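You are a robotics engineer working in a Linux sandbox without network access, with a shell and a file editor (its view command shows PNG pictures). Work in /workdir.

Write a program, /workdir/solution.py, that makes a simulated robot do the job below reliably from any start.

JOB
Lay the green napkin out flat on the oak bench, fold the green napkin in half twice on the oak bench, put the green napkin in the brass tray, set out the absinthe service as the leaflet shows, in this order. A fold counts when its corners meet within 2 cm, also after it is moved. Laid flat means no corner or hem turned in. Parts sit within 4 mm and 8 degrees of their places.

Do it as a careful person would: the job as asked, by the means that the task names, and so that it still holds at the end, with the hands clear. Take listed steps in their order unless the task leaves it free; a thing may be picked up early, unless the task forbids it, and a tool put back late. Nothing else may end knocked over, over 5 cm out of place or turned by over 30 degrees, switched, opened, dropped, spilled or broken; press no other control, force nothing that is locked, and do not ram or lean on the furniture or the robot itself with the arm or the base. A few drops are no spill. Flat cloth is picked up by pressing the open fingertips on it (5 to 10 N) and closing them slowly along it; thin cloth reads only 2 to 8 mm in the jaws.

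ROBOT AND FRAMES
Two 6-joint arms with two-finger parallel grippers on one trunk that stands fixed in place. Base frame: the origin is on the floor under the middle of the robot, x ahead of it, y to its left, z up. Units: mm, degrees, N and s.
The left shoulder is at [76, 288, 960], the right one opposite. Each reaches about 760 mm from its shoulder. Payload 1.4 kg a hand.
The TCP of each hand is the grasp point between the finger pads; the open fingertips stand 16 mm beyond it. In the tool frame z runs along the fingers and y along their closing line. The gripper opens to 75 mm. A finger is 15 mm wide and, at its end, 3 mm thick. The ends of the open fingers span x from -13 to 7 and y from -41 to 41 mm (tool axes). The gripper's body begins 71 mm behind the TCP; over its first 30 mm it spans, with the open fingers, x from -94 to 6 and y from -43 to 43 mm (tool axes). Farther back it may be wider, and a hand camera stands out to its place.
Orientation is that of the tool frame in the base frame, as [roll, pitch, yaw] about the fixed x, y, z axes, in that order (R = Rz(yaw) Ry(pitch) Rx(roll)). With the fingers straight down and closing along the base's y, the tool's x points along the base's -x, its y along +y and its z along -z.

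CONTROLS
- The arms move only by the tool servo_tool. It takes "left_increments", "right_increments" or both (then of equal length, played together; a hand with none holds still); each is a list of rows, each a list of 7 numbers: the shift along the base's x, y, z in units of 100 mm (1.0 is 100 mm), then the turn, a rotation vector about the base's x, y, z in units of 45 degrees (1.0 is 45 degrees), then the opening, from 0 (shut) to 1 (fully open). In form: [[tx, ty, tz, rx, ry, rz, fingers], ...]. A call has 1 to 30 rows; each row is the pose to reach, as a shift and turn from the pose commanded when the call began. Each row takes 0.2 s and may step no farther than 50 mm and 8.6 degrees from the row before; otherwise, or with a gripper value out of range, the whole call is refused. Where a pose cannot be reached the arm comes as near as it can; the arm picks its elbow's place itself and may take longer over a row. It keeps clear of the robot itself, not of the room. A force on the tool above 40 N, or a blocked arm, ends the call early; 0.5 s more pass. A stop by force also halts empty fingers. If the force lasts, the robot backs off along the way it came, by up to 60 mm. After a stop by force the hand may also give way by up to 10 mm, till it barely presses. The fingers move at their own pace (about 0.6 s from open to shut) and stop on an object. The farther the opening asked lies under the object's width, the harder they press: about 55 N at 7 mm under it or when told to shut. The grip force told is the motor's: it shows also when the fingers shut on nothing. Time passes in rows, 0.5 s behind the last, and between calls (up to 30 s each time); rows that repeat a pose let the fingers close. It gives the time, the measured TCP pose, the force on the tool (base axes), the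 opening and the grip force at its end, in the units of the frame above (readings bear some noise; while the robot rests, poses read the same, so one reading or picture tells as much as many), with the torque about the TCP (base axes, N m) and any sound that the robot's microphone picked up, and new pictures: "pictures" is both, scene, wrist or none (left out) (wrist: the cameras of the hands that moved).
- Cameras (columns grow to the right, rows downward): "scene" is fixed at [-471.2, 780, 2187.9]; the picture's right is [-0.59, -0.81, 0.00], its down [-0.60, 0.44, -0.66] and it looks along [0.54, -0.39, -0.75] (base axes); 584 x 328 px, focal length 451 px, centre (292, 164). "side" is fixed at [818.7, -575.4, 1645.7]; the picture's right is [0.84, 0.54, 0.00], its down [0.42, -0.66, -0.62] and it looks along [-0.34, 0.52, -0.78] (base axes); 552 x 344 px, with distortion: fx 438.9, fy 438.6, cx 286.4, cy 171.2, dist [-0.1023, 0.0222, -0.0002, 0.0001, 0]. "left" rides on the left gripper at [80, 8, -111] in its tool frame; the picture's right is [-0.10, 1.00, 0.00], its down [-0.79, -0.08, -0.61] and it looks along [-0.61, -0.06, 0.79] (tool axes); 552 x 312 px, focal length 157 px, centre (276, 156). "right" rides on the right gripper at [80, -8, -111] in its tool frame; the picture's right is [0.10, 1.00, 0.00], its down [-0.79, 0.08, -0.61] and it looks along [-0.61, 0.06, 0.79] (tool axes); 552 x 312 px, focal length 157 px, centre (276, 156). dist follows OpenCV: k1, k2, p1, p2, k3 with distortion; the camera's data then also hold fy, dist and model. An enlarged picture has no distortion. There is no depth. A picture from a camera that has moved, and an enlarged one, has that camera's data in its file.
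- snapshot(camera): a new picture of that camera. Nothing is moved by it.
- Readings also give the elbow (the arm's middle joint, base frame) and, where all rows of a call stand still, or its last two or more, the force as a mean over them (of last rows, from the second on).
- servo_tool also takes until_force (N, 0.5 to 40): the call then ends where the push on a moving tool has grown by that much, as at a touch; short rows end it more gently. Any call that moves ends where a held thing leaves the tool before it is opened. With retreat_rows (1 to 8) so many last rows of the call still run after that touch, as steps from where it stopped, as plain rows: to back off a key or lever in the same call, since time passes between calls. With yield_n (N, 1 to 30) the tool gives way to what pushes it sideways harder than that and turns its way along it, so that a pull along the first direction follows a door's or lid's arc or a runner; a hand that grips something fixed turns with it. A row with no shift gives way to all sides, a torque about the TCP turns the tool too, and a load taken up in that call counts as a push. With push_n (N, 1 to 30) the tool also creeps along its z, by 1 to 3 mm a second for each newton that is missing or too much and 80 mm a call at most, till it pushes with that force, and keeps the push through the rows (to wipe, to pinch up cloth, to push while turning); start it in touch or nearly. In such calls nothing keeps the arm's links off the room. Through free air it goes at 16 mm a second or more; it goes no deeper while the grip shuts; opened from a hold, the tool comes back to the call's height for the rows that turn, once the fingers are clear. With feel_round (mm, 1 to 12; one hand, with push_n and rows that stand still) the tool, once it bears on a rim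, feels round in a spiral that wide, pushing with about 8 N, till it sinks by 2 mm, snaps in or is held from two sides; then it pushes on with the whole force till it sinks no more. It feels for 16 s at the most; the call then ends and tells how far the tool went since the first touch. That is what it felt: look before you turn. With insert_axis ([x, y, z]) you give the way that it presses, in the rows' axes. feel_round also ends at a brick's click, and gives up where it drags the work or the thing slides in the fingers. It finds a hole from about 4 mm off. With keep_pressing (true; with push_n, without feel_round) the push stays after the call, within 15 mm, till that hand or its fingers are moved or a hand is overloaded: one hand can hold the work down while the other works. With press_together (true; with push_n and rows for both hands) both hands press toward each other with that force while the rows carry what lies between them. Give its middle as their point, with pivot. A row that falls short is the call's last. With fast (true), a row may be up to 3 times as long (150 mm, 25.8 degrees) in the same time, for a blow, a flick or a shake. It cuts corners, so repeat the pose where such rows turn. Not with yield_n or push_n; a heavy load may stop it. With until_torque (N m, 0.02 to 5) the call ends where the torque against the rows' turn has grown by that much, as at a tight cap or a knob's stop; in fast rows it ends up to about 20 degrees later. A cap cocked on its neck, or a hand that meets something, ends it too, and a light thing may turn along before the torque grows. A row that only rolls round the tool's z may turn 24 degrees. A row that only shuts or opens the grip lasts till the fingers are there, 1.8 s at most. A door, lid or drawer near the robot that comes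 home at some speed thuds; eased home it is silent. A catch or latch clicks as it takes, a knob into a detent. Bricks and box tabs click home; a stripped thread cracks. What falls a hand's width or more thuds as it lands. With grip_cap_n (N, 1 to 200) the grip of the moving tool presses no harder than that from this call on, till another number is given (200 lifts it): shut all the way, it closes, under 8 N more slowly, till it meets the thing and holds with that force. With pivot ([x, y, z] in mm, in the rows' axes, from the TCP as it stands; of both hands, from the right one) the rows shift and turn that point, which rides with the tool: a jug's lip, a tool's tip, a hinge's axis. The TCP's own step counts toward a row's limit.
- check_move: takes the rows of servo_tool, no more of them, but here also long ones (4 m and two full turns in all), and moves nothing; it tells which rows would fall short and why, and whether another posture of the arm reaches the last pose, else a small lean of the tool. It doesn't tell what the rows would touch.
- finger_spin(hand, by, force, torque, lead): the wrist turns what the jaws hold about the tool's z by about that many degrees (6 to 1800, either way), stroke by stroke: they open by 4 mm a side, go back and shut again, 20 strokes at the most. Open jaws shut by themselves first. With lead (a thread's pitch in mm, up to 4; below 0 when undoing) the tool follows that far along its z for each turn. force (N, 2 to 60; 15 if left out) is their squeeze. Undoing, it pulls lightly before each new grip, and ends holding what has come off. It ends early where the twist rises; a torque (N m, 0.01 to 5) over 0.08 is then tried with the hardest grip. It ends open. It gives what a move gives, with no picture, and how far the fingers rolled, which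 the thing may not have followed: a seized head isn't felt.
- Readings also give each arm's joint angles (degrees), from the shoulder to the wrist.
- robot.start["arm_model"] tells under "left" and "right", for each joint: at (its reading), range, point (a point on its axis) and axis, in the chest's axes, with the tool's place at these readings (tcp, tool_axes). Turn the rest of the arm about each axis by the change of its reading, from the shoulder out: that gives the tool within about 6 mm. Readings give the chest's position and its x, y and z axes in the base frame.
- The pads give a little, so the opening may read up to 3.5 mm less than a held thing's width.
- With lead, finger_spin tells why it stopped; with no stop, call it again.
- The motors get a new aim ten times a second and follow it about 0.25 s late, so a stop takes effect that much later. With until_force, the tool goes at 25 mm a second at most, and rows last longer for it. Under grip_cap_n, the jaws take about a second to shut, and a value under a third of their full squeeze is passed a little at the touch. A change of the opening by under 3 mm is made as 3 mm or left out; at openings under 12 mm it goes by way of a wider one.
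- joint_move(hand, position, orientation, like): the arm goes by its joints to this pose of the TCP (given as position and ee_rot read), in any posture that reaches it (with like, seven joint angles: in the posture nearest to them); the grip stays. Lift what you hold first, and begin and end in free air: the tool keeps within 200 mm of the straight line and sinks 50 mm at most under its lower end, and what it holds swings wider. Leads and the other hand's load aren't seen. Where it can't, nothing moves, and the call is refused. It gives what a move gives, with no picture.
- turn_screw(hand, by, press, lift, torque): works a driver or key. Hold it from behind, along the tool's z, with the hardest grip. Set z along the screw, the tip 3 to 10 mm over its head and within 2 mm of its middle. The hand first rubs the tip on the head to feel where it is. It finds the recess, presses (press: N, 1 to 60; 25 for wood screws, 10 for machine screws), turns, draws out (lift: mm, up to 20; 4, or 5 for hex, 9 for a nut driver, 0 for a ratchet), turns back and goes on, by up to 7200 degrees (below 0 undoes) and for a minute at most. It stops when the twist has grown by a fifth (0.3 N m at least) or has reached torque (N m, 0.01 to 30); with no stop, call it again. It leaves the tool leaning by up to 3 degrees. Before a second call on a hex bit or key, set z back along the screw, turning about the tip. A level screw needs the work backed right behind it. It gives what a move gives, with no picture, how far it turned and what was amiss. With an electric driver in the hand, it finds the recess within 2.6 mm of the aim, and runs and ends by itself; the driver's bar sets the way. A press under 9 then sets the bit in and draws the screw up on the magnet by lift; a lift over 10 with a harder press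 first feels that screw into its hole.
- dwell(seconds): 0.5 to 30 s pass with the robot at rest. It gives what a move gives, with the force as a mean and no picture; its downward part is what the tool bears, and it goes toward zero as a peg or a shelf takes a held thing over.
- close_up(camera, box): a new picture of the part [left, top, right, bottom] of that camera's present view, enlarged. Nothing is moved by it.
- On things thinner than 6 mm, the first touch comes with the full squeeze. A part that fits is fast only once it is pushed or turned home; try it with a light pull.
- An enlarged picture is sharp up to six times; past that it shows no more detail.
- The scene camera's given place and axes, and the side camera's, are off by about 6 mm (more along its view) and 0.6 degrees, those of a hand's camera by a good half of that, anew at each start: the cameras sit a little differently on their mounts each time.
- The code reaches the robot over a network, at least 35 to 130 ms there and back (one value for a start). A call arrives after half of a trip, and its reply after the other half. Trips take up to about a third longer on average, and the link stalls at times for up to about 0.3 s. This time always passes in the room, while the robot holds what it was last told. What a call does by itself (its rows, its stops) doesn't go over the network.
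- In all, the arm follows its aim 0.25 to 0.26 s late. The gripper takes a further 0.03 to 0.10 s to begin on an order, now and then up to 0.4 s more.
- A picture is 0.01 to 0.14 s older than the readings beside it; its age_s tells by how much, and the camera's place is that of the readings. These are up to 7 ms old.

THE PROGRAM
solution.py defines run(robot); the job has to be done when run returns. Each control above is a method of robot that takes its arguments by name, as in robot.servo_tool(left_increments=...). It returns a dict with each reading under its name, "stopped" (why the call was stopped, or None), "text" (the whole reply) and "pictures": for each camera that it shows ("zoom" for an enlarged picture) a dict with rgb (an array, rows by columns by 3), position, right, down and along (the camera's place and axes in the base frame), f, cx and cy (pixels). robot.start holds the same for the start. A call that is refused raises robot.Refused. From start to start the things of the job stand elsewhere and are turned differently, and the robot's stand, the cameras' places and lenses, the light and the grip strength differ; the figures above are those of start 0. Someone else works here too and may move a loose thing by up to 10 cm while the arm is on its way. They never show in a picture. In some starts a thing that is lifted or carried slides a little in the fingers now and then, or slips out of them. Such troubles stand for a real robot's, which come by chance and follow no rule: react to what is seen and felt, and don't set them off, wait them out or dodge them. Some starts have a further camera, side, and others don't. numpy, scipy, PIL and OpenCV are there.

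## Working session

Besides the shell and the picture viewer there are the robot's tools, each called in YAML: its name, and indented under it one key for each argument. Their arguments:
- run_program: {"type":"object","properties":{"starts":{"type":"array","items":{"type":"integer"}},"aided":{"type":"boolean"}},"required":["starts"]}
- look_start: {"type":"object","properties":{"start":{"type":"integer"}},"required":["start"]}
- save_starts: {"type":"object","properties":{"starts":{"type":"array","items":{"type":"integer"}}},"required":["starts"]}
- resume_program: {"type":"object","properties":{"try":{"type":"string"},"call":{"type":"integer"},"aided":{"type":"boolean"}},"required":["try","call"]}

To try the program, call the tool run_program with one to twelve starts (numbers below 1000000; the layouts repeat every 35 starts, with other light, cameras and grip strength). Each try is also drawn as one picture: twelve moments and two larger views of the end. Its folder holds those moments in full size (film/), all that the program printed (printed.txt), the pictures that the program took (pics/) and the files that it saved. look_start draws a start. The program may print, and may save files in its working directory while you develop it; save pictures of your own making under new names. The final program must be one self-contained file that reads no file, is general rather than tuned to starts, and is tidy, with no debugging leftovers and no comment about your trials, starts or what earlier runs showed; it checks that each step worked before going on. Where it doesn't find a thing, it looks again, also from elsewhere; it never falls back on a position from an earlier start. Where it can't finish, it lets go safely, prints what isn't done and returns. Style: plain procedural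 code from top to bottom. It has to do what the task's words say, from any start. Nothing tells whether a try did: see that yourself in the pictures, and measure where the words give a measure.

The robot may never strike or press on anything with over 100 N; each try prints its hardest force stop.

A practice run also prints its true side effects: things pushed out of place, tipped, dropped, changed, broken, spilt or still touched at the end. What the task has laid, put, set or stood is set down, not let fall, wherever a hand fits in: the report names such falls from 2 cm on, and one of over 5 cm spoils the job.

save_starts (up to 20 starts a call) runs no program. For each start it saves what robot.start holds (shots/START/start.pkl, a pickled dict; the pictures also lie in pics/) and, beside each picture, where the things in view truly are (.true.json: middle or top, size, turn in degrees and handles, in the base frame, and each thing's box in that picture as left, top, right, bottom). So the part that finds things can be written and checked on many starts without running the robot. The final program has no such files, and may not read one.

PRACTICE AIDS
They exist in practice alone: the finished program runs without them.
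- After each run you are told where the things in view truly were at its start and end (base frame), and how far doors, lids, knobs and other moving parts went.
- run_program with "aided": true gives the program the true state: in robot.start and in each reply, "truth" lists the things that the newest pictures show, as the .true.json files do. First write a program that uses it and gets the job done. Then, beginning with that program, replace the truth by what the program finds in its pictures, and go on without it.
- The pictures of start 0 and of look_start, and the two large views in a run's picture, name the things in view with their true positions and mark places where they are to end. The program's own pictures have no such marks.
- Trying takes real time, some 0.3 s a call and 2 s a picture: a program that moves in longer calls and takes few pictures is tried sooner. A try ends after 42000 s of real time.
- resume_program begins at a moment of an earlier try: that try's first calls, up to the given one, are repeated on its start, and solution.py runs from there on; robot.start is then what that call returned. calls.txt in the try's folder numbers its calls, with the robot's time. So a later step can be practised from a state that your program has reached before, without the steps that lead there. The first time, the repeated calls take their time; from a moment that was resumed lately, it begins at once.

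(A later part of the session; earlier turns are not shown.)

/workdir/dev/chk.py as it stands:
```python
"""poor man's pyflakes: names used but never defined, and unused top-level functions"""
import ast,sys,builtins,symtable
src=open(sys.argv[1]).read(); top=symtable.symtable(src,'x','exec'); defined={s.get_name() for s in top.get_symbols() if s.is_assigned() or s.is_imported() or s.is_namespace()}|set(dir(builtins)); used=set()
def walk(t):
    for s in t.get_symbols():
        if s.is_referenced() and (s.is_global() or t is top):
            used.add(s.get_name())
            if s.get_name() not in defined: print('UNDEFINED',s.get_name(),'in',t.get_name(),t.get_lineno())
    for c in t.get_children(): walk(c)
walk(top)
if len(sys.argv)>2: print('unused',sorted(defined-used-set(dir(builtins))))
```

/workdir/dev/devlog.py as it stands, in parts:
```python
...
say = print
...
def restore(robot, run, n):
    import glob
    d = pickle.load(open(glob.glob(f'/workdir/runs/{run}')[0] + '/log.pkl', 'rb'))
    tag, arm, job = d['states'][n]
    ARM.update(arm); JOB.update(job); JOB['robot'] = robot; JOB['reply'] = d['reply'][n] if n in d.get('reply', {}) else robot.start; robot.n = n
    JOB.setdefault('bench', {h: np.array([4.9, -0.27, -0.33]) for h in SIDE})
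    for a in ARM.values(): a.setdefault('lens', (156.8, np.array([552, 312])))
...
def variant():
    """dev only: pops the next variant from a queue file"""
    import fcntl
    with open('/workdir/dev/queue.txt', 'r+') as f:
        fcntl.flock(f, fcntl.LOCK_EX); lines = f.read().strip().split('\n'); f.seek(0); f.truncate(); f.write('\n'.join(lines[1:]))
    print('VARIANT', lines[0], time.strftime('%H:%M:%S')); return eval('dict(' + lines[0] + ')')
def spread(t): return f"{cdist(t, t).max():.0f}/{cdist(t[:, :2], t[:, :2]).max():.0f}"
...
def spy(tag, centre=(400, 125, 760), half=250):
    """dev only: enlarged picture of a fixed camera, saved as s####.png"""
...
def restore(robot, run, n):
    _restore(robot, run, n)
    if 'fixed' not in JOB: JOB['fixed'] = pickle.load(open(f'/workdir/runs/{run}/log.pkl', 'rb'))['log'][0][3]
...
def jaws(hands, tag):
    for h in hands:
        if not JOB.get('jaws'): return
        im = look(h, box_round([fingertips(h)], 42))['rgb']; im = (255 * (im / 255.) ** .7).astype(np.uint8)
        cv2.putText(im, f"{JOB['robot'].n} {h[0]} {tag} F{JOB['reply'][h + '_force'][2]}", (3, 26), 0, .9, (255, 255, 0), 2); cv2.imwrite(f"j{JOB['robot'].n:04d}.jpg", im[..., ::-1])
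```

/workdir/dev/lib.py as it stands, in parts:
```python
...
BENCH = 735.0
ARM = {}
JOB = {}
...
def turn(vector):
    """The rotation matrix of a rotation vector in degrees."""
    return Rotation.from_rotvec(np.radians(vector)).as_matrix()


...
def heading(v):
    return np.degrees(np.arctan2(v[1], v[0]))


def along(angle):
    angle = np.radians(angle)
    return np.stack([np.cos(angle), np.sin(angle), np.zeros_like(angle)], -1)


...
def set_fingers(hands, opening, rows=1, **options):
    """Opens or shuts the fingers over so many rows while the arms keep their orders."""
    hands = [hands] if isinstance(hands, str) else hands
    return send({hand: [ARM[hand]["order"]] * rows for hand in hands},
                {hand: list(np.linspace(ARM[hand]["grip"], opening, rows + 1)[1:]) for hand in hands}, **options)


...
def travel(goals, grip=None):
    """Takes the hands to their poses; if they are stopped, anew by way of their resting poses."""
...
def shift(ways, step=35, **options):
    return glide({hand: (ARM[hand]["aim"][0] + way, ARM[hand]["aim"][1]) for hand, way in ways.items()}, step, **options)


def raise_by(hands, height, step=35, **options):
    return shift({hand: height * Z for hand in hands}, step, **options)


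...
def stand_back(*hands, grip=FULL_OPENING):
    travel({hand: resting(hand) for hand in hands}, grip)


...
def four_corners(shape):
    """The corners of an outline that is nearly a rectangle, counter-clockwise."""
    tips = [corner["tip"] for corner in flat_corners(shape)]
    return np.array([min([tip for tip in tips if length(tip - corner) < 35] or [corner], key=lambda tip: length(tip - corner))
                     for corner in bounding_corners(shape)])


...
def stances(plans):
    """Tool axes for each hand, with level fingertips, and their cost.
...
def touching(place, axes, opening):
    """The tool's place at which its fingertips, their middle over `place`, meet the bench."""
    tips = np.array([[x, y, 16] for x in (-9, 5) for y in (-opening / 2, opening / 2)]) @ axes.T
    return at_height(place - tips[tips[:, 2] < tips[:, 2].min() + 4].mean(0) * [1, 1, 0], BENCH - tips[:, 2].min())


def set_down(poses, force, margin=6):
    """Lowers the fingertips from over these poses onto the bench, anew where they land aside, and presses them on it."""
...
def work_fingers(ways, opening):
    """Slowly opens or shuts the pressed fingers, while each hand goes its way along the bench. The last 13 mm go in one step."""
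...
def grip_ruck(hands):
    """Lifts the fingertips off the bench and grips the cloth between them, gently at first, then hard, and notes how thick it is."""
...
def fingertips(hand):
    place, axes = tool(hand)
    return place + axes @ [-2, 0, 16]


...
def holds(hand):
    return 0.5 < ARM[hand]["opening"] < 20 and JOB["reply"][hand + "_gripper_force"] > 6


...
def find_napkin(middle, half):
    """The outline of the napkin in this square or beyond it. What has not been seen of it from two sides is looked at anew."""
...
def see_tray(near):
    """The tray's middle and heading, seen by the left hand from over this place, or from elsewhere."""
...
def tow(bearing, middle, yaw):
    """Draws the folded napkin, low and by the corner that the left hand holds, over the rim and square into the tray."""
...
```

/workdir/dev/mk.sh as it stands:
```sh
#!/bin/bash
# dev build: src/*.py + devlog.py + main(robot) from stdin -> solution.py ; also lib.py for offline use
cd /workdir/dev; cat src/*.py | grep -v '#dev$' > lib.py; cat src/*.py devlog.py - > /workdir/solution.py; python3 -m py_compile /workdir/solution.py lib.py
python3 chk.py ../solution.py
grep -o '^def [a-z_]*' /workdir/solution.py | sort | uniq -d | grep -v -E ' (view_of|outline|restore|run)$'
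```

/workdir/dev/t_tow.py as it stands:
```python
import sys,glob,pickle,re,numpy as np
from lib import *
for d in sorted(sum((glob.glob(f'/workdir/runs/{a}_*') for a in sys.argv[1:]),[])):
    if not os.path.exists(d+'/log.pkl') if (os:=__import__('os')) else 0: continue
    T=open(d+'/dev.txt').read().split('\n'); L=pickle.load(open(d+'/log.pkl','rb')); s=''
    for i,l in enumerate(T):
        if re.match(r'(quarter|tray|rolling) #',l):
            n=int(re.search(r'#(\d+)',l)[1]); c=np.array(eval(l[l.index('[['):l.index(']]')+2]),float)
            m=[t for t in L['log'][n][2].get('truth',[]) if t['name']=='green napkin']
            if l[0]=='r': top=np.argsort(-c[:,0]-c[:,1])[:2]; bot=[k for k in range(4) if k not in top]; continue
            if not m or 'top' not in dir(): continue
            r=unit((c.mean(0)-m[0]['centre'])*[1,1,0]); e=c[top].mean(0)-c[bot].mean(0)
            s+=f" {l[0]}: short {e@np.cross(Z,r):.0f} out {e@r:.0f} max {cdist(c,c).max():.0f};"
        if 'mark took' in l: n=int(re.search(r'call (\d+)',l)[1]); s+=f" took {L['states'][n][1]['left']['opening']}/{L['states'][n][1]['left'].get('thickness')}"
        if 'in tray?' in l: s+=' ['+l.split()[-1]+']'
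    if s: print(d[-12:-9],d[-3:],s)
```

```bash
cd /workdir/dev; python3 t_roll.py 100 102 109 110 111 112 2>&1 | cut -c1-190 | head -50; sed -n '/^def shift/,/^def stand_back/p' src/15_plan.py | head -40
```

```text
350  seen 65,12 h-75.3,179,25 | true 60,11 b-46.2 seen 43,4 h-81.2,164,21 | true 38,4 b-46.3 seen 8,-1 h-91.6,159,14 | true 2,1 b-46.4 h-91.6,159,14 | true 2,1 b-46.4
351  seen 71,1 h-75.8,174,28 | true 67,-1 b-47.3 seen 40,-1 h-83.5,175,24 | true 35,-1 b-47.4 seen 9,-1 h-92.6,176,18 | true 4,3 b-48.2 h-92.6,176,18 | true 4,3 b-48.2
352  seen 69,-1 h-76.3,169,26 | true 63,-1 b-46.1 seen 41,-1 h-83.0,172,23 | true 34,-2 b-46.0 seen 14,-3 h-92.3,173,16 | true 7,-3 b-47.8 h-92.3,173,16 | true 7,-3 b-47.8
353  seen 84,-2 h-77.6,175,28 | true 75,8 b-47.0 seen 38,-5 h-88.3,177,26 | true 29,6 b-47.0 seen 9,-2 h-95.9,180,20 | true 7,-8 b-49.1 h-95.9,180,20 | true 6,-8 b-49.0
356  seen 69,1 h-75.3,177,27 | true 63,0 b-45.3 seen 41,1 h-82.8,176,23 | true 32,-1 b-45.4 seen 12,1 h-91.8,176,17 | true 4,2 b-46.4 h-91.8,176,17 | true 4,2 b-46.3
357  seen 75,3 h-75.2,175,27 | true 70,2 b-49.5 seen 37,2 h-84.0,174,23 | true 32,2 b-49.5 seen 14,-2 h-92.5,175,17 | true 6,-2 b-50.8 h-92.5,175,17 | true 6,-2 b-50.8
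359  seen 73,2 h-74.6,176,26 | true 68,1 b-47.9 seen 41,0 h-82.6,175,23 | true 35,1 b-48.1 seen 12,-1 h-91.5,176,18 | true 4,-2 b-49.2 h-91.5,176,18 | true 5,-2 b-49.3
365  seen 63,5 h-76.6,176,30 | true 56,4 b-46.4 seen 43,3 h-82.2,174,28 | true 35,2 b-46.4 seen 11,-3 h-91.6,168,16 | true 3,2 b-46.8 h-91.6,168,16 | true 4,3 b-46.8
396  seen 73,5 h-73.7,177,28 | true 67,5 b-45.7 seen 45,1 h-82.4,172,26 | true 36,1 b-45.7 h-92.4,172,18 | true -0,-3 b-46.0
398  seen 64,3 h-77.1,173,28 | true 55,1 b-46.5 seen 38,-4 h-84.0,171,24 | true 25,-3 b-46.5 h-91.8,174,20 | true -0,-1 b-48.7
401  seen 66,8 h-75.4,178,27 | true 61,8 b-46.3 seen 46,0 h-82.2,167,20 | true 38,1 b-46.3 h-92.1,169,16 | true -1,-2 b-46.3
402  seen 67,0 h-76.6,175,29 | true 61,-2 b-49.0 seen 41,-1 h-83.0,175,25 | true 34,-2 b-49.0 h-92.5,176,19 | true -6,-1 b-49.1
408  seen 58,1 h-76.6,176,29 | true 52,2 b-45.3 seen 36,4 h-81.2,178,25 | true 28,4 b-45.3 h-89.2,171,17 | true 2,-3 b-45.4
412  seen 71,-4 h-76.6,177,28 | true 64,-5 b-47.3 seen 34,-1 h-84.7,182,23 | true 26,-1 b-47.3 h-92.2,181,19 | true -8,-2 b-47.4
417  seen 99,2 h-74.4,177,28 | true 71,2 b-44.2 seen 40,1 h-88.4,176,24 | true 22,-0 b-45.6 h-96.6,178,18 | true 22,1 b-50.1
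419  seen 74,-1 h-74.8,176,28 | true 68,-2 b-46.8 seen 39,-2 h-83.1,176,24 | true 33,-3 b-46.8 h-91.7,176,18 | true -5,-3 b-46.8
420  seen 66,-6 h-79.9,177,26 | true 60,-0 b-50.8 seen 26,-2 h-86.6,183,23 | true 20,4 b-50.8 h-91.9,184,18 | true 9,1 b-52.6
421  seen 67,2 h-76.6,177,28 | true 61,2 b-47.0 seen 42,-4 h-83.6,174,22 | true 35,-3 b-47.0 h-93.1,179,16 | true -8,0 b-47.0
422  seen 71,4 h-74.8,178,30 | true 63,3 b-45.4 seen 45,-3 h-82.7,172,21 | true 37,-4 b-45.5 h-92.4,175,16 | true -7,-4 b-45.6
425  seen 67,1 h-76.1,172,28 | true 62,-1 b-47.9 seen 45,2 h-82.6,173,24 | true 39,-1 b-47.9 h-92.6,174,19 | true -1,-3 b-47.9
426  seen 68,-6 h-77.7,175,26 | true 65,-1 b-47.1 seen 33,-1 h-85.0,182,24 | true 28,4 b-47.2 h-92.6,182,16 | true 11,1 b-50.6
427  seen 81,2 h-73.6,175,27 | true 75,9 b-49.4 seen 37,1 h-84.0,175,21 | true 31,9 b-49.4 h-91.8,175,16 | true -3,10 b-49.4
432  seen 62,2 h-75.9,178,29 | true 57,-1 b-48.2 seen 38,-0 h-82.1,179,24 | true 33,-2 b-48.3 h-90.4,179,17 | true -1,-2 b-48.3
436  seen 61,8 h-75.6,182,28 | true 53,9 b-45.3 seen 42,-0 h-80.9,170,25 | true 34,1 b-45.3 h-89.8,170,18 | true 4,-3 b-45.3
442  seen 81,7 h-76.3,182,29 | true 54,9 b-43.2 seen 46,-2 h-86.2,171,24 | true 21,-1 b-43.6 h-95.6,171,18 | true 20,-0 b-48.4
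445  seen 55,1 h-76.6,175,28 | true 47,2 b-43.9 seen 37,2 h-80.9,176,23 | true 30,2 b-43.9 h-88.7,179,18 | true -6,4 b-43.9
449  seen 81,11 h-75.3,174,30 | true 71,10 b-43.4 seen 42,1 h-85.6,162,26 | true 32,-2 b-43.5 h-95.5,161,14 | true 5,-7 b-44.4
450  seen 49,3 h-75.8,174,28 | true 43,4 b-43.0 seen 37,4 h-79.1,171,24 | true 28,4 b-43.0 h-86.9,171,20 | true 11,1 b-43.0
def shift(ways, step=35, **options):
    return glide({hand: (ARM[hand]["aim"][0] + way, ARM[hand]["aim"][1]) for hand, way in ways.items()}, step, **options)


def raise_by(hands, height, step=35, **options):
    return shift({hand: height * Z for hand in hands}, step, **options)


def viewpoint(hand, target, bearing, slant, distance, alone=False, aheads=(0, 10)):
    """The easiest pose from which a hand's camera sees the target from that side, clear of its fingers, and its cost."""
    ray = -(np.sin(np.radians(slant)) * along(bearing) + np.cos(np.radians(slant)) * Z)
    base = turn(slant * along(bearing + 90)) @ pointing()
    best = None
    for roll in range(0, 360, 20):
        for ahead in aheads:
            axes = turn(roll * ray) @ base @ turn(ahead * Y)
            pose = target - distance * ray - axes @ ARM[hand]["mount"][0], axes
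            cost = strain(hand, *pose, alone) + length(joints(hand, *pose) - joints(hand, *ARM[hand]["aim"])) / 30
            if best is None or cost < best[1]:
                best = pose, cost
    return best


def stand_back(*hands, grip=FULL_OPENING):
```

```bash
cd /workdir/dev; python3 t_tow.py 09? 10? 11? 2>&1 | cut -c1-250 | head -40; cat off.py | head -30
```

```text
Traceback (most recent call last):
  File "/workdir/dev/t_tow.py", line 5, in <module>
    T=open(d+'/dev.txt').read().split('\n'); L=pickle.load(open(d+'/log.pkl','rb')); s=''
      ~~~~^^^^^^^^^^^^^^
FileNotFoundError: [Errno 2] No such file or directory: '/workdir/runs/096_start330/dev.txt'
"""offline diagnosis of a final-build run: rebuilds views + calibration from pics, writes o####.png for each survey"""
import sys,glob,json,os,pickle
import lib
from lib import *
def pic(f):
    c=json.load(open(f[:-3]+'json')); c={k:np.array(v) if isinstance(v,list) else v for k,v in c.items()}; c['rgb']=cv2.imread(f)[...,::-1].copy(); return c
def views_of(run,force=None):
    d=f'/workdir/runs/{run}'
    class R: start=pickle.load(open('/workdir/shots/0/start.pkl','rb'))
    wake(R)
    fs=sorted((int(os.path.basename(f).split('_')[0]),f) for f in glob.glob(d+'/pics/*.png')); V=[]
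    for n,f in fs:
        if n==0: continue
        c=pic(f); opts=[]
        for h in SIDE:
            sh,sp=ARM[h]['mount']; ax=camera_axes(c)@sp.T; q=joints(h,c['position']-ax@sh,ax)
            opts.append((min((q-RANGE[:,0]).min(),(RANGE[:,1]-q).min()),h,q))
        V.append(dict(n=n,opts=opts,name=f.split('_')[-1][:-4],rgb=c['rgb'],f=c['f'],centre=np.array([c['cx'],c['cy']])-.5,play=np.zeros(6),opening=75))
    def setq(v,h):
        q=[o for o in v['opts'] if o[1]==h][0][2]; v.update(hand=h,q=q+slack(h,q,np.zeros(6))); v.pop('clear',0); return update_view(v)
    cal=[setq(v,v['name']) for v in V[:24]]
    for v in cal: o=V[V.index(v)^1] if 0 else cal[[w['n'] for w in cal].index(v['n'])^1]; v['other']=balls(o['hand'],*o['tool'])
    if os.path.exists(d+'/cal.pkl'):
        for h,(a,b) in pickle.load(open(d+'/cal.pkl','rb')).items(): ARM[h].update(offset=a,mount_error=b)
        for v in cal: update_view(v)
    else:
        print('agree',fit_calibration(cal)); pickle.dump({h:(a['offset'],a['mount_error']) for h,a in ARM.items()},open(d+'/cal.pkl','wb'))
    learn_bench(cal)
    # which hand: by the bench's grain
    g=level_grid((200,-300),(750,600),3.0,BENCH); G=[grain(v,g) for v in cal]; ref=sum(a*b for a,b in G)/np.maximum(sum(b*1. for a,b in G),1)
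```

```bash
cd /workdir/dev; sed -i "s#if not os.path.exists(d+'/log.pkl') if#if not (os.path.exists(d+'/log.pkl') and os.path.exists(d+'/dev.txt')) if#" t_tow.py; python3 t_tow.py 09? 10? 11? 2>&1 | cut -c1-250 | grep took | head -40
```

```text
100 350  q: short 2 out 1 max 4; [510] t: short 2 out 2 max 4; [510] took 2.3/None t: short 0 out 1 max 11; [128] t: short -0 out 2 max 13; [112]
100 351  q: short 4 out 3 max 10; [513] took 2.1/None t: short 6 out 3 max 9; [113]
100 352  q: short 7 out -3 max 11; [527] took 1.8/None t: short 6 out -4 max 9; [117]
100 353  q: short 6 out -8 max 24; [560] t: short 6 out -8 max 25; [555] took 1.6/None t: short 3 out 4 max 16; [143] t: short 5 out 3 max 10; [129] t: short 5 out 4 max 10; [101]
100 356  q: short 3 out 2 max 6; [516] took 1.7/None t: short 1 out 3 max 4; [129] t: short 2 out 4 max 5; [108]
100 357  q: short 6 out -2 max 8; [510] took 2.2/None t: short 6 out -0 max 7; [110]
100 359  q: short 5 out -2 max 7; [543] took 2.2/None t: short 5 out -0 max 6; [115]
100 365  q: short 4 out 3 max 8; [530] took 2.0/None t: short 3 out 2 max 6; [121]
102 396  q: short -0 out -3 max 6; [521] t: short -0 out -4 max 6; [529] t: short -1 out -4 max 7; [528] t: short -0 out -4 max 7; [525] took 2.0/2.4 t: short -5 out -9 max 12; [101]
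102 398  q: short -0 out -1 max 5; [495] took 2.2/2.9 t: short -1 out -1 max 5; [106]
102 401  q: short -1 out -2 max 5; [515] took 2.0/2.0 t: short -1 out -2 max 5; [110]
102 402  q: short -6 out -1 max 8; [505] took 2.1/2.9 t: short -6 out 0 max 7; [125]
102 408  q: short 3 out -3 max 7; [471] took 2.5/2.5 t: short 3 out -2 max 6; [120]
102 412  q: short -7 out -2 max 12; [540] took 2.1/2.8 t: short -5 out -2 max 8; [127] t: short -8 out -2 max 13; [108]
102 417  q: short 22 out 1 max 54; [580] took 1.8/1.8 t: short 21 out 2 max 54; [129] t: short 21 out 3 max 53; [121]
102 419  q: short -5 out -3 max 8; [534] took 2.1/2.7 t: short -3 out -1 max 4; [125]
```

```bash
cd /workdir/dev; grep -E "mark (quarter|towed|took)" /workdir/runs/102_start396/dev.txt /workdir/runs/100_start35[03]/dev.txt | cut -c15-80; cat jj.py; ls m_*.py | tr '\n' ' '
```

```text
102_start396/dev.txt:== mark quarter call 756 t=1795.4 real 2989
102_start396/dev.txt:== mark towed call 792 t=1876.5 real 3091
102_start396/dev.txt:== mark towed call 815 t=1922.4 real 3165
102_start396/dev.txt:== mark towed call 838 t=1968.6 real 3232
102_start396/dev.txt:== mark took call 857 t=2008.6 real 3310
102_start396/dev.txt:== mark towed call 863 t=2025.2 real 3375
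100_start350/dev.txt:== mark quarter call 328 t=764.0 real 1646
100_start350/dev.txt:== mark towed call 359 t=839.0 real 1738
100_start350/dev.txt:== mark took call 379 t=886.9 real 1814
100_start350/dev.txt:== mark towed call 385 t=903.9 real 1865
100_start350/dev.txt:== mark towed call 400 t=936.3 real 1969
100_start353/dev.txt:== mark quarter call 368 t=853.0 real 1618
100_start353/dev.txt:== mark towed call 398 t=924.5 real 1706
100_start353/dev.txt:== mark took call 417 t=963.1 real 1770
100_start353/dev.txt:== mark towed call 423 t=979.8 real 1821
100_start353/dev.txt:== mark towed call 438 t=1011.3 real 1873
100_start353/dev.txt:== mark towed call 454 t=1046.4 real 1971
import os,sys,glob,cv2,numpy as np
cols,w=int(sys.argv[1]),int(sys.argv[2]); ims=[]
for a in sys.argv[3:]:
    r,rg=a.split('@'); lo,hi=map(int,rg.split(':'))
    for f in sorted(glob.glob(f"/workdir/runs/{r}/[{os.environ.get(chr(75),chr(106)+chr(115)+chr(111))}]0*.*g"),key=lambda f:f.split('/')[-1][1:5]):
        if lo<=int(f.split('/')[-1][1:5])<=hi:
            im=cv2.imread(f); h=int(w*.6); s=min(w/im.shape[1],h/im.shape[0]); im=cv2.resize(im,None,fx=s,fy=s,interpolation=cv2.INTER_AREA); o=np.zeros((h,w,3),np.uint8); o[:im.shape[0],:im.shape[1]]=im[:h,:w]
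            cv2.putText(o,r[-3:],(w-35,h-6),0,.45,(0,255,255),1); ims.append(o)
while len(ims)%cols: ims.append(ims[0]*0)
cv2.imwrite('/workdir/view/z.png',np.vstack([np.hstack(ims[i:i+cols]) for i in range(0,len(ims),cols)])); print(len(ims))
m_all.py m_asm.py m_c1.py m_cap.py m_cloth.py m_col.py m_face.py m_feet.py m_h1.py m_jm.py m_p1.py m_roll.py m_t1.py m_t2.py m_tent.py m_tmp.py m_unfold.py m_x.py 
```

```bash
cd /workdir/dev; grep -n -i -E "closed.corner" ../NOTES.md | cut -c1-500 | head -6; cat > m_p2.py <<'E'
def main(robot):
    v = variant(); restore(robot, v.get('run', '100_start350'), v.get('n', 328)); JOB['jaws'] = True
    for a in ARM.values(): a.setdefault('unsure', False)
    shape = find_napkin(np.array([402, JOB["lane"] - 78, BENCH]), 130)
    stand_back("right"); JOB["tray"] = middle, yaw = see_tray(JOB["tray"][0])
    corners = four_corners(shape); near = corners.mean(0); tip = corners[np.argmax(corners @ along(135))]; bearing = heading(tip - near); inward = bearing + 180
    t0 = spy('before', tip, 60)
    width, deep, tilt = v.get('w', 44), v.get('d', 30), v.get('tilt', 4)
    spot = tip + (deep - width / 2) * along(inward)
    axes = turn(tilt * along(inward - 90)) @ stances({"left": (spot, [inward], JOB["tray"][0], -20)})[0]["left"]
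    pose = touching(spot, axes, 0) + v.get('up', 2) * Z, axes
    travel({"left": (pose[0] + 80 * Z, axes)}, grip=width)
    def st(tag): jaws(['left'], tag); say(tag, f"z{fingertips('left')[2] - BENCH:.1f} o{ARM['left']['opening']}", end=' ')
    set_down({"left": pose}, v.get('f', 4), 3); st('set')
    work_fingers({"left": (width - 15) / 2 * along(inward)}, 15); st('ruck')
    if v.get('low'):
        raise_by(["left"], 0.5, push=-v['low'] * Z, free=False); set_fingers("left", 0, grip_cap_n=6); st('low')
    grip_ruck(["left"]); st('grip')
    t1 = spy('took', tip, 60); say('moved', (t1 - t0)[:, :2].round().astype(int).tolist())
    if holds('left') and v.get('tow'):
        bearing = tow(bearing, middle, yaw); say('held', holds('left'))
        set_fingers("left", 40); shift({"left": 25 * Z + 10 * along(bearing)}, 12, free=False); raise_by(["left"], 90); say('tow', spread(spy('tray', middle, 180)))
E
./mk.sh < m_p2.py; printf 'x=0\nlow=2\n' > queue.txt
```

```text
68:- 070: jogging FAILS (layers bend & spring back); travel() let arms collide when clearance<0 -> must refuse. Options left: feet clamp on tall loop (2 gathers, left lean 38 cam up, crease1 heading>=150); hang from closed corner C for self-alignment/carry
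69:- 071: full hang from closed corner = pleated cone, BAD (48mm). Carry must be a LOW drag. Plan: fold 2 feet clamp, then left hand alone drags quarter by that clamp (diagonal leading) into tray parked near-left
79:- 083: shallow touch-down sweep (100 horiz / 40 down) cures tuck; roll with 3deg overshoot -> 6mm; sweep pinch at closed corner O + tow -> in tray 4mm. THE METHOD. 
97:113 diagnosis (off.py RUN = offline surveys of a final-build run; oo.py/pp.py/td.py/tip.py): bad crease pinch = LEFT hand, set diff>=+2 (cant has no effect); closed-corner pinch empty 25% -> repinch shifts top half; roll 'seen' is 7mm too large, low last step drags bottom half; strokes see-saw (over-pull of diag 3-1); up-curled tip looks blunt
```

resume_program:
  try: "100_start350"
  call: 328
  aided: true

```text
start 350: the program ran to its end; ended at 835 s after 33 calls; force stops 0; side effects: guest napkin is still touched; picture: runs/118_start350/film.png
truly, at the start (base frame, mm): green napkin middle [499.0, 104.0, 758.0], its own corners [[436.0, 115.0, 736.0], [488.0, -4.0, 736.0], [492.0, 109.0, 806.0], [510.0, 226.0, 736.0]], 18% lying open; oak bench top [587.0, 220.0, 735.0], turned -90.0 degrees; linen tray top [439.0, 413.0, 739.0], turned -93.0 degrees; walnut serving plank middle [515.0, -259.0, 766.0], turned -91.0 degrees; reservoir glass middle [247.0, -173.0, 789.0], turned 176.0 degrees; small carafe middle [411.0, -188.0, 800.0], turned -63.0 degrees; absinthe miniature middle [394.0, -285.0, 784.0], turned -148.0 degrees; dripper bowl middle [282.0, -248.0, 756.0], turned -173.0 degrees; absinthe sugar cube middle [304.0, -149.0, 752.0], turned -151.0 degrees; carafe stopper middle [294.0, -391.0, 759.0], turned 71.0 degrees; stirrer middle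 [369.0, -371.0, 803.0], turned -91.0 degrees; absinthe board middle [401.0, -258.0, 753.0], turned -91.0 degrees; brass tray middle [439.0, 413.0, 746.0], turned -93.0 degrees
truly, at the end (base frame, mm): green napkin middle [410.0, 43.0, 738.0], its own corners [[497.0, -48.0, 738.0], [496.0, -48.0, 736.0], [499.0, -49.0, 737.0], [499.0, -46.0, 738.0]], 25% lying open; oak bench top [587.0, 220.0, 735.0], turned -90.0 degrees; linen tray top [440.0, 447.0, 739.0], turned -94.0 degrees; walnut serving plank middle [515.0, -259.0, 766.0], turned -91.0 degrees; reservoir glass middle [247.0, -173.0, 789.0], turned 176.0 degrees; small carafe middle [411.0, -188.0, 800.0], turned -63.0 degrees; absinthe miniature middle [394.0, -285.0, 784.0], turned -148.0 degrees; dripper bowl middle [282.0, -248.0, 756.0], turned -173.0 degrees; absinthe sugar cube middle [304.0, -149.0, 752.0], turned -151.0 degrees; carafe stopper middle [294.0, -391.0, 759.0], turned 71.0 degrees; stirrer middle [369.0, -371.0, 803.0], turned -91.0 degrees; absinthe board middle [401.0, -258.0, 753.0], turned -91.0 degrees; brass tray middle [440.0, 447.0, 746.0], turned -94.0 degrees
set z1.5 o44.4 ruck z2.0 o13.6 grip z13.3 o1.7 moved [[-3, 4], [-2, 3], [-3, 3], [-2, 3]]
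```

resume_program:
  try: "100_start350"
  call: 328
  aided: true

```text
start 350: the program ran to its end; ended at 839 s after 36 calls; force stops 0; side effects: guest napkin is still touched; picture: runs/119_start350/film.png
truly, at the start (base frame, mm): green napkin middle [499.0, 104.0, 758.0], its own corners [[436.0, 115.0, 736.0], [488.0, -4.0, 736.0], [492.0, 109.0, 806.0], [510.0, 226.0, 736.0]], 18% lying open; oak bench top [587.0, 220.0, 735.0], turned -90.0 degrees; linen tray top [439.0, 413.0, 739.0], turned -93.0 degrees; walnut serving plank middle [515.0, -259.0, 766.0], turned -91.0 degrees; reservoir glass middle [247.0, -173.0, 789.0], turned 176.0 degrees; small carafe middle [411.0, -188.0, 800.0], turned -63.0 degrees; absinthe miniature middle [394.0, -285.0, 784.0], turned -148.0 degrees; dripper bowl middle [282.0, -248.0, 756.0], turned -173.0 degrees; absinthe sugar cube middle [304.0, -149.0, 752.0], turned -151.0 degrees; carafe stopper middle [294.0, -391.0, 759.0], turned 71.0 degrees; stirrer middle [369.0, -371.0, 803.0], turned -91.0 degrees; absinthe board middle [401.0, -258.0, 753.0], turned -91.0 degrees; brass tray middle [439.0, 413.0, 746.0], turned -93.0 degrees
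truly, at the end (base frame, mm): green napkin middle [407.0, 53.0, 738.0], its own corners [[497.0, -34.0, 738.0], [495.0, -35.0, 736.0], [499.0, -35.0, 737.0], [498.0, -33.0, 738.0]], 25% lying open; oak bench top [587.0, 220.0, 735.0], turned -90.0 degrees; linen tray top [440.0, 447.0, 739.0], turned -94.0 degrees; walnut serving plank middle [515.0, -259.0, 766.0], turned -91.0 degrees; reservoir glass middle [247.0, -173.0, 789.0], turned 176.0 degrees; small carafe middle [411.0, -188.0, 800.0], turned -63.0 degrees; absinthe miniature middle [394.0, -285.0, 784.0], turned -148.0 degrees; dripper bowl middle [282.0, -248.0, 756.0], turned -173.0 degrees; absinthe sugar cube middle [304.0, -149.0, 752.0], turned -151.0 degrees; carafe stopper middle [294.0, -391.0, 759.0], turned 71.0 degrees; stirrer middle [369.0, -371.0, 803.0], turned -91.0 degrees; absinthe board middle [401.0, -258.0, 753.0], turned -91.0 degrees; brass tray middle [440.0, 447.0, 746.0], turned -94.0 degrees
set z2.1 o44.4 ruck z1.8 o13.6 low z2.6 o3.8 grip z14.9 o2.3 moved [[-3, 18], [-3, 16], [-3, 17], [-3, 16]]
```

```bash
cd /workdir/dev; K=js python3 jj.py 4 400 118_start350@328:400 119_start350@328:400
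```

```text
12
```

View /workdir/view/z.png

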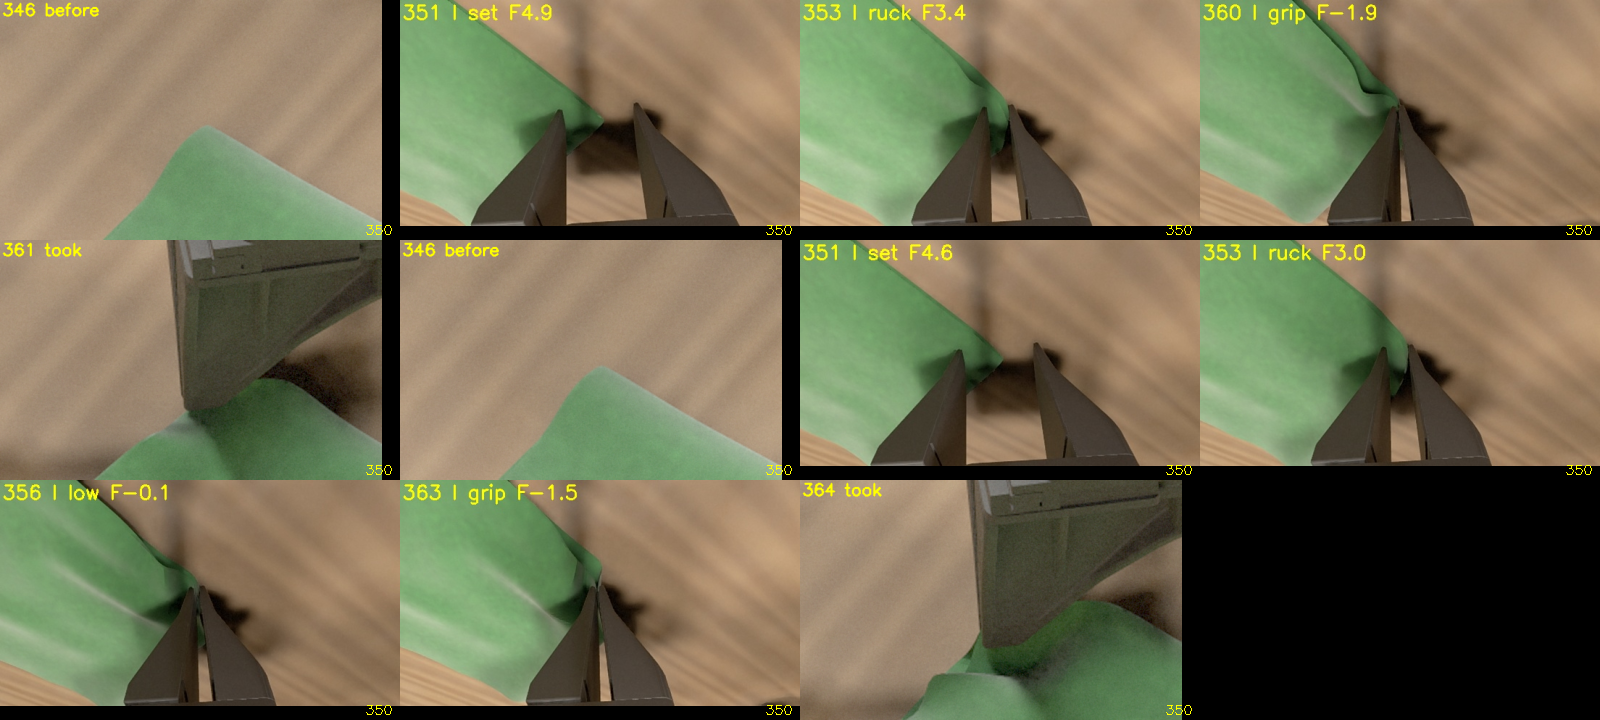

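```bash
cd /workdir/dev; printf 'd=25\nlow=2,d=25\nlow=2,d=36,w=50,tow=1\nlow=2,tilt=-2,d=34,w=48\nd=36,w=50\n' > queue.txt
```

```text
(no output)
```

resume_program:
  try: "100_start350"
  call: 328
  aided: true

```text
start 350: the program ran to its end; ended at 836 s after 33 calls; force stops 0; side effects: guest napkin is still touched; picture: runs/120_start350/film.png
truly, at the start (base frame, mm): green napkin middle [499.0, 104.0, 758.0], its own corners [[436.0, 115.0, 736.0], [488.0, -4.0, 736.0], [492.0, 109.0, 806.0], [510.0, 226.0, 736.0]], 18% lying open; oak bench top [587.0, 220.0, 735.0], turned -90.0 degrees; linen tray top [439.0, 413.0, 739.0], turned -93.0 degrees; walnut serving plank middle [515.0, -259.0, 766.0], turned -91.0 degrees; reservoir glass middle [247.0, -173.0, 789.0], turned 176.0 degrees; small carafe middle [411.0, -188.0, 800.0], turned -63.0 degrees; absinthe miniature middle [394.0, -285.0, 784.0], turned -148.0 degrees; dripper bowl middle [282.0, -248.0, 756.0], turned -173.0 degrees; absinthe sugar cube middle [304.0, -149.0, 752.0], turned -151.0 degrees; carafe stopper middle [294.0, -391.0, 759.0], turned 71.0 degrees; stirrer middle [369.0, -371.0, 803.0], turned -91.0 degrees; absinthe board middle [401.0, -258.0, 753.0], turned -91.0 degrees; brass tray middle [439.0, 413.0, 746.0], turned -93.0 degrees
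truly, at the end (base frame, mm): green napkin middle [407.0, 46.0, 738.0], its own corners [[495.0, -43.0, 738.0], [493.0, -45.0, 736.0], [497.0, -45.0, 737.0], [496.0, -43.0, 738.0]], 25% lying open; oak bench top [587.0, 220.0, 735.0], turned -90.0 degrees; linen tray top [440.0, 447.0, 739.0], turned -94.0 degrees; walnut serving plank middle [515.0, -259.0, 766.0], turned -91.0 degrees; reservoir glass middle [247.0, -173.0, 789.0], turned 176.0 degrees; small carafe middle [411.0, -188.0, 800.0], turned -63.0 degrees; absinthe miniature middle [394.0, -285.0, 784.0], turned -148.0 degrees; dripper bowl middle [282.0, -248.0, 756.0], turned -173.0 degrees; absinthe sugar cube middle [304.0, -149.0, 752.0], turned -151.0 degrees; carafe stopper middle [294.0, -391.0, 759.0], turned 71.0 degrees; stirrer middle [369.0, -371.0, 803.0], turned -91.0 degrees; absinthe board middle [401.0, -258.0, 753.0], turned -91.0 degrees; brass tray middle [440.0, 447.0, 746.0], turned -94.0 degrees
set z1.9 o44.1 ruck z2.5 o14.5 grip z13.5 o1.7 moved [[-5, 9], [-5, 6], [-5, 7], [-5, 6]]
```

resume_program:
  try: "100_start350"
  call: 328
  aided: true

```text
start 350: the program ran to its end; ended at 839 s after 36 calls; force stops 0; side effects: guest napkin is still touched; picture: runs/121_start350/film.png
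truly, at the start (base frame, mm): green napkin middle [499.0, 104.0, 758.0], its own corners [[436.0, 115.0, 736.0], [488.0, -4.0, 736.0], [492.0, 109.0, 806.0], [510.0, 226.0, 736.0]], 18% lying open; oak bench top [587.0, 220.0, 735.0], turned -90.0 degrees; linen tray top [439.0, 413.0, 739.0], turned -93.0 degrees; walnut serving plank middle [515.0, -259.0, 766.0], turned -91.0 degrees; reservoir glass middle [247.0, -173.0, 789.0], turned 176.0 degrees; small carafe middle [411.0, -188.0, 800.0], turned -63.0 degrees; absinthe miniature middle [394.0, -285.0, 784.0], turned -148.0 degrees; dripper bowl middle [282.0, -248.0, 756.0], turned -173.0 degrees; absinthe sugar cube middle [304.0, -149.0, 752.0], turned -151.0 degrees; carafe stopper middle [294.0, -391.0, 759.0], turned 71.0 degrees; stirrer middle [369.0, -371.0, 803.0], turned -91.0 degrees; absinthe board middle [401.0, -258.0, 753.0], turned -91.0 degrees; brass tray middle [439.0, 413.0, 746.0], turned -93.0 degrees
truly, at the end (base frame, mm): green napkin middle [407.0, 45.0, 738.0], its own corners [[496.0, -43.0, 738.0], [494.0, -44.0, 736.0], [498.0, -45.0, 737.0], [497.0, -42.0, 738.0]], 26% lying open; oak bench top [587.0, 220.0, 735.0], turned -90.0 degrees; linen tray top [440.0, 447.0, 739.0], turned -94.0 degrees; walnut serving plank middle [515.0, -259.0, 766.0], turned -91.0 degrees; reservoir glass middle [247.0, -173.0, 789.0], turned 176.0 degrees; small carafe middle [411.0, -188.0, 800.0], turned -63.0 degrees; absinthe miniature middle [394.0, -285.0, 784.0], turned -148.0 degrees; dripper bowl middle [282.0, -248.0, 756.0], turned -173.0 degrees; absinthe sugar cube middle [304.0, -149.0, 752.0], turned -151.0 degrees; carafe stopper middle [294.0, -391.0, 759.0], turned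 71.0 degrees; stirrer middle [369.0, -371.0, 803.0], turned -91.0 degrees; absinthe board middle [401.0, -258.0, 753.0], turned -91.0 degrees; brass tray middle [440.0, 447.0, 746.0], turned -94.0 degrees
set z1.6 o44.1 ruck z2.1 o14.5 low z3.4 o2.3 grip z15.2 o1.7 moved [[-4, 9], [-4, 7], [-4, 7], [-4, 7]]
```

resume_program:
  try: "100_start350"
  call: 328
  aided: true

```text
start 350: the program ran to its end; ended at 856 s after 42 calls; force stops 0; side effects: none; picture: runs/122_start350/film.png
truly, at the start (base frame, mm): green napkin middle [499.0, 104.0, 758.0], its own corners [[436.0, 115.0, 736.0], [488.0, -4.0, 736.0], [492.0, 109.0, 806.0], [510.0, 226.0, 736.0]], 18% lying open; oak bench top [587.0, 220.0, 735.0], turned -90.0 degrees; linen tray top [439.0, 413.0, 739.0], turned -93.0 degrees; walnut serving plank middle [515.0, -259.0, 766.0], turned -91.0 degrees; reservoir glass middle [247.0, -173.0, 789.0], turned 176.0 degrees; small carafe middle [411.0, -188.0, 800.0], turned -63.0 degrees; absinthe miniature middle [394.0, -285.0, 784.0], turned -148.0 degrees; dripper bowl middle [282.0, -248.0, 756.0], turned -173.0 degrees; absinthe sugar cube middle [304.0, -149.0, 752.0], turned -151.0 degrees; carafe stopper middle [294.0, -391.0, 759.0], turned 71.0 degrees; stirrer middle [369.0, -371.0, 803.0], turned -91.0 degrees; absinthe board middle [401.0, -258.0, 753.0], turned -91.0 degrees; brass tray middle [439.0, 413.0, 746.0], turned -93.0 degrees
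truly, at the end (base frame, mm): green napkin middle [440.0, 445.0, 741.0], its own corners [[518.0, 345.0, 742.0], [515.0, 343.0, 740.0], [517.0, 343.0, 741.0], [517.0, 344.0, 742.0]], 26% lying open; oak bench top [587.0, 220.0, 735.0], turned -90.0 degrees; linen tray top [440.0, 447.0, 739.0], turned -94.0 degrees; walnut serving plank middle [515.0, -259.0, 766.0], turned -91.0 degrees; reservoir glass middle [247.0, -173.0, 789.0], turned 176.0 degrees; small carafe middle [411.0, -188.0, 800.0], turned -63.0 degrees; absinthe miniature middle [394.0, -285.0, 784.0], turned -148.0 degrees; dripper bowl middle [282.0, -248.0, 756.0], turned -173.0 degrees; absinthe sugar cube middle [304.0, -149.0, 752.0], turned -151.0 degrees; carafe stopper middle [294.0, -391.0, 759.0], turned 71.0 degrees; stirrer middle [369.0, -371.0, 803.0], turned -91.0 degrees; brass tray middle [440.0, 447.0, 746.0], turned -94.0 degrees; absinthe board middle [401.0, -258.0, 753.0], turned -91.0 degrees; teal t-shirt middle [583.0, 744.0, 783.0], its own corners (two of the hem, then the upper outer ends) [[591.0, 650.0, 743.0], [563.0, 754.0, 741.0], [712.0, 664.0, 751.0], [523.0, 675.0, 740.0]], the middle of its top edge [615.0, 855.0, 743.0], 12% lying open; wash basket middle [605.0, 752.0, 785.0], turned 0.0 degrees
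set z1.4 o50.2 ruck z1.5 o14.8 low z3.1 o3.2 grip z14.2 o2.3 moved [[-3, 10], [-2, 8], [-2, 9], [-2, 8]]
held True
tow 4/4
```

resume_program:
  try: "100_start350"
  call: 328
  aided: true

```text
start 350: the program ran to its end; ended at 838 s after 36 calls; force stops 0; side effects: guest napkin is still touched; picture: runs/123_start350/film.png
truly, at the start (base frame, mm): green napkin middle [499.0, 104.0, 758.0], its own corners [[436.0, 115.0, 736.0], [488.0, -4.0, 736.0], [492.0, 109.0, 806.0], [510.0, 226.0, 736.0]], 18% lying open; oak bench top [587.0, 220.0, 735.0], turned -90.0 degrees; linen tray top [439.0, 413.0, 739.0], turned -93.0 degrees; walnut serving plank middle [515.0, -259.0, 766.0], turned -91.0 degrees; reservoir glass middle [247.0, -173.0, 789.0], turned 176.0 degrees; small carafe middle [411.0, -188.0, 800.0], turned -63.0 degrees; absinthe miniature middle [394.0, -285.0, 784.0], turned -148.0 degrees; dripper bowl middle [282.0, -248.0, 756.0], turned -173.0 degrees; absinthe sugar cube middle [304.0, -149.0, 752.0], turned -151.0 degrees; carafe stopper middle [294.0, -391.0, 759.0], turned 71.0 degrees; stirrer middle [369.0, -371.0, 803.0], turned -91.0 degrees; absinthe board middle [401.0, -258.0, 753.0], turned -91.0 degrees; brass tray middle [439.0, 413.0, 746.0], turned -93.0 degrees
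truly, at the end (base frame, mm): green napkin middle [407.0, 49.0, 738.0], its own corners [[494.0, -41.0, 738.0], [492.0, -42.0, 736.0], [496.0, -43.0, 737.0], [496.0, -40.0, 738.0]], 24% lying open; oak bench top [587.0, 220.0, 735.0], turned -90.0 degrees; linen tray top [440.0, 447.0, 739.0], turned -94.0 degrees; walnut serving plank middle [515.0, -259.0, 766.0], turned -91.0 degrees; reservoir glass middle [247.0, -173.0, 789.0], turned 176.0 degrees; small carafe middle [411.0, -188.0, 800.0], turned -63.0 degrees; absinthe miniature middle [394.0, -285.0, 784.0], turned -148.0 degrees; dripper bowl middle [282.0, -248.0, 756.0], turned -173.0 degrees; absinthe sugar cube middle [304.0, -149.0, 752.0], turned -151.0 degrees; carafe stopper middle [294.0, -391.0, 759.0], turned 71.0 degrees; stirrer middle [369.0, -371.0, 803.0], turned -91.0 degrees; absinthe board middle [401.0, -258.0, 753.0], turned -91.0 degrees; brass tray middle [440.0, 447.0, 746.0], turned -94.0 degrees
set z3.4 o48.1 ruck z2.4 o13.3 low z3.2 o3.5 grip z12.5 o2.0 moved [[-6, 11], [-6, 9], [-6, 9], [-5, 9]]
```

resume_program:
  try: "100_start350"
  call: 328
  aided: true

```text
start 350: the program ran to its end; ended at 836 s after 33 calls; force stops 0; side effects: guest napkin is still touched; picture: runs/124_start350/film.png
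truly, at the start (base frame, mm): green napkin middle [499.0, 104.0, 758.0], its own corners [[436.0, 115.0, 736.0], [488.0, -4.0, 736.0], [492.0, 109.0, 806.0], [510.0, 226.0, 736.0]], 18% lying open; oak bench top [587.0, 220.0, 735.0], turned -90.0 degrees; linen tray top [439.0, 413.0, 739.0], turned -93.0 degrees; walnut serving plank middle [515.0, -259.0, 766.0], turned -91.0 degrees; reservoir glass middle [247.0, -173.0, 789.0], turned 176.0 degrees; small carafe middle [411.0, -188.0, 800.0], turned -63.0 degrees; absinthe miniature middle [394.0, -285.0, 784.0], turned -148.0 degrees; dripper bowl middle [282.0, -248.0, 756.0], turned -173.0 degrees; absinthe sugar cube middle [304.0, -149.0, 752.0], turned -151.0 degrees; carafe stopper middle [294.0, -391.0, 759.0], turned 71.0 degrees; stirrer middle [369.0, -371.0, 803.0], turned -91.0 degrees; absinthe board middle [401.0, -258.0, 753.0], turned -91.0 degrees; brass tray middle [439.0, 413.0, 746.0], turned -93.0 degrees
truly, at the end (base frame, mm): green napkin middle [409.0, 45.0, 738.0], its own corners [[497.0, -45.0, 738.0], [495.0, -46.0, 736.0], [499.0, -46.0, 737.0], [498.0, -43.0, 738.0]], 25% lying open; oak bench top [587.0, 220.0, 735.0], turned -90.0 degrees; linen tray top [440.0, 447.0, 739.0], turned -94.0 degrees; walnut serving plank middle [515.0, -259.0, 766.0], turned -91.0 degrees; reservoir glass middle [247.0, -173.0, 789.0], turned 176.0 degrees; small carafe middle [411.0, -188.0, 800.0], turned -63.0 degrees; absinthe miniature middle [394.0, -285.0, 784.0], turned -148.0 degrees; dripper bowl middle [282.0, -248.0, 756.0], turned -173.0 degrees; absinthe sugar cube middle [304.0, -149.0, 752.0], turned -151.0 degrees; carafe stopper middle [294.0, -391.0, 759.0], turned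 71.0 degrees; stirrer middle [369.0, -371.0, 803.0], turned -91.0 degrees; absinthe board middle [401.0, -258.0, 753.0], turned -91.0 degrees; brass tray middle [440.0, 447.0, 746.0], turned -94.0 degrees
set z1.7 o50.2 ruck z1.8 o13.6 grip z13.7 o2.0 moved [[-3, 7], [-3, 5], [-3, 6], [-3, 6]]
```

```bash
cd /workdir/dev; cat t_land2.py; python3 t_land2.py 100 102 2>&1 | tail -22 | cut -c1-200
```

```text
import sys,glob,pickle,re,os,numpy as np
from lib import *
from scipy.optimize import least_squares
D=[]
for d in sorted(sum((glob.glob(f'/workdir/runs/{a}_*') for a in sys.argv[1:]),[])):
    try: T=open(d+'/dev.txt').read().split('\n'); L=pickle.load(open(d+'/log.pkl','rb'))
    except Exception: continue
    go=0
    for i,l in enumerate(T):
        if l.startswith('   tow'): go=1; arr=float(l.split()[1]); P=np.array(eval(l[l.index('[['):])); b0=float(l[l.index('[')+1:].split()[0])
        if re.match(r'tray #',l) and go:
            go=0; n=int(re.search(r'#(\d+)',l)[1]); c=np.array(eval(l[l.index('[['):l.index(']]')+2]),float); tr={}
            for e in L['log'][:n+1]: tr.update({t['name']:t for t in e[2].get('truth',[])})
            m=np.array(tr['green napkin']['centre']); t=tr['brass tray']; a=arr+wrap(t['yaw']+45-arr,90); u=along(np.array([a,a+90]))
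            s=np.linspace(0,1,25)[:,None]; P=np.c_[P,0*P[:,0]]; path=(1-s)**2*P[0]+2*s*(1-s)*(2*P[3]-(P[0]+P[6])/2)+s**2*P[6]
            D.append((d[-3:],arr,b0,path,(m-t['centre'])@u.T,wrap(heading(m-c.mean(0))-a)))
def res(x,show=False):
    out=[]
    for n,arr,b0,path,cen,tn in D:
        b=b0
        for st in np.diff(path,axis=0): b+=np.degrees(np.sin(np.radians(heading(st)-b))*length(st)/x[0])
        b+=x[3]; lead=heading(path[-1]-path[-3]); c=(path[-1]-x[1]*along(lead)-x[2]*along(b)-(path[-1]-103*along(arr)))@along(np.array([arr,arr+90])).T+[0,x[4]]
        out+=[*(c-cen),2*(b-arr-tn)]
        if show: print(n,round(arr),'lead',round(lead-arr),cen.round(),round(tn),'res',np.round(out[-3:]))
    return out
r=least_squares(res,[125,10,95,0,0],loss='soft_l1',f_scale=5); print(r.x,np.std(np.reshape(r.fun,(-1,3)),0)); res(r.x,True); pickle.dump(D,open('land.pkl','wb'))
[141.99937368  -8.76942919 112.60574251   6.71652935  -9.90906933] [4.21199981 7.60960105 7.70461584]
350 132 lead -305 [ 3. 19.] -13 res [ -7. -10.  14.]
351 136 lead -305 [-3. 10.] -6 res [-1.  2. -3.]
352 118 lead 34 [ -8. -15.] 4 res [ 6.  4. -2.]
353 150 lead -317 [-4. 33.] -19 res [ 6. -2.  2.]
356 80 lead -1 [ -5. -24.] 6 res [ 5. -1.  3.]
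357 132 lead 37 [ 6. -1.] -3 res [-8. -9. 11.]
359 126 lead 47 [ -2. -15.] 6 res [-2.  7. -8.]
365 126 lead 31 [ -5. -15.] 10 res [  3.   3. -13.]
396 115 lead 24 [-3. -1.] 1 res [  1. -12.   6.]
398 109 lead 10 [  2. -10.] 1 res [-2. -8.  8.]
401 133 lead -305 [-8.  5.] -5 res [ 4.  3. -1.]
402 83 lead 0 [  1. -27.] 9 res [-1.  2. -2.]
408 93 lead 8 [  5. -20.] 7 res [-5. -1. -1.]
412 120 lead 33 [ -1. -26.] 8 res [ -1.  15. -10.]
417 148 lead -305 [-1. 18.] -11 res [ -3. -10.  10.]
419 112 lead 22 [ -2. -26.] 8 res [ 1. 11. -7.]
```

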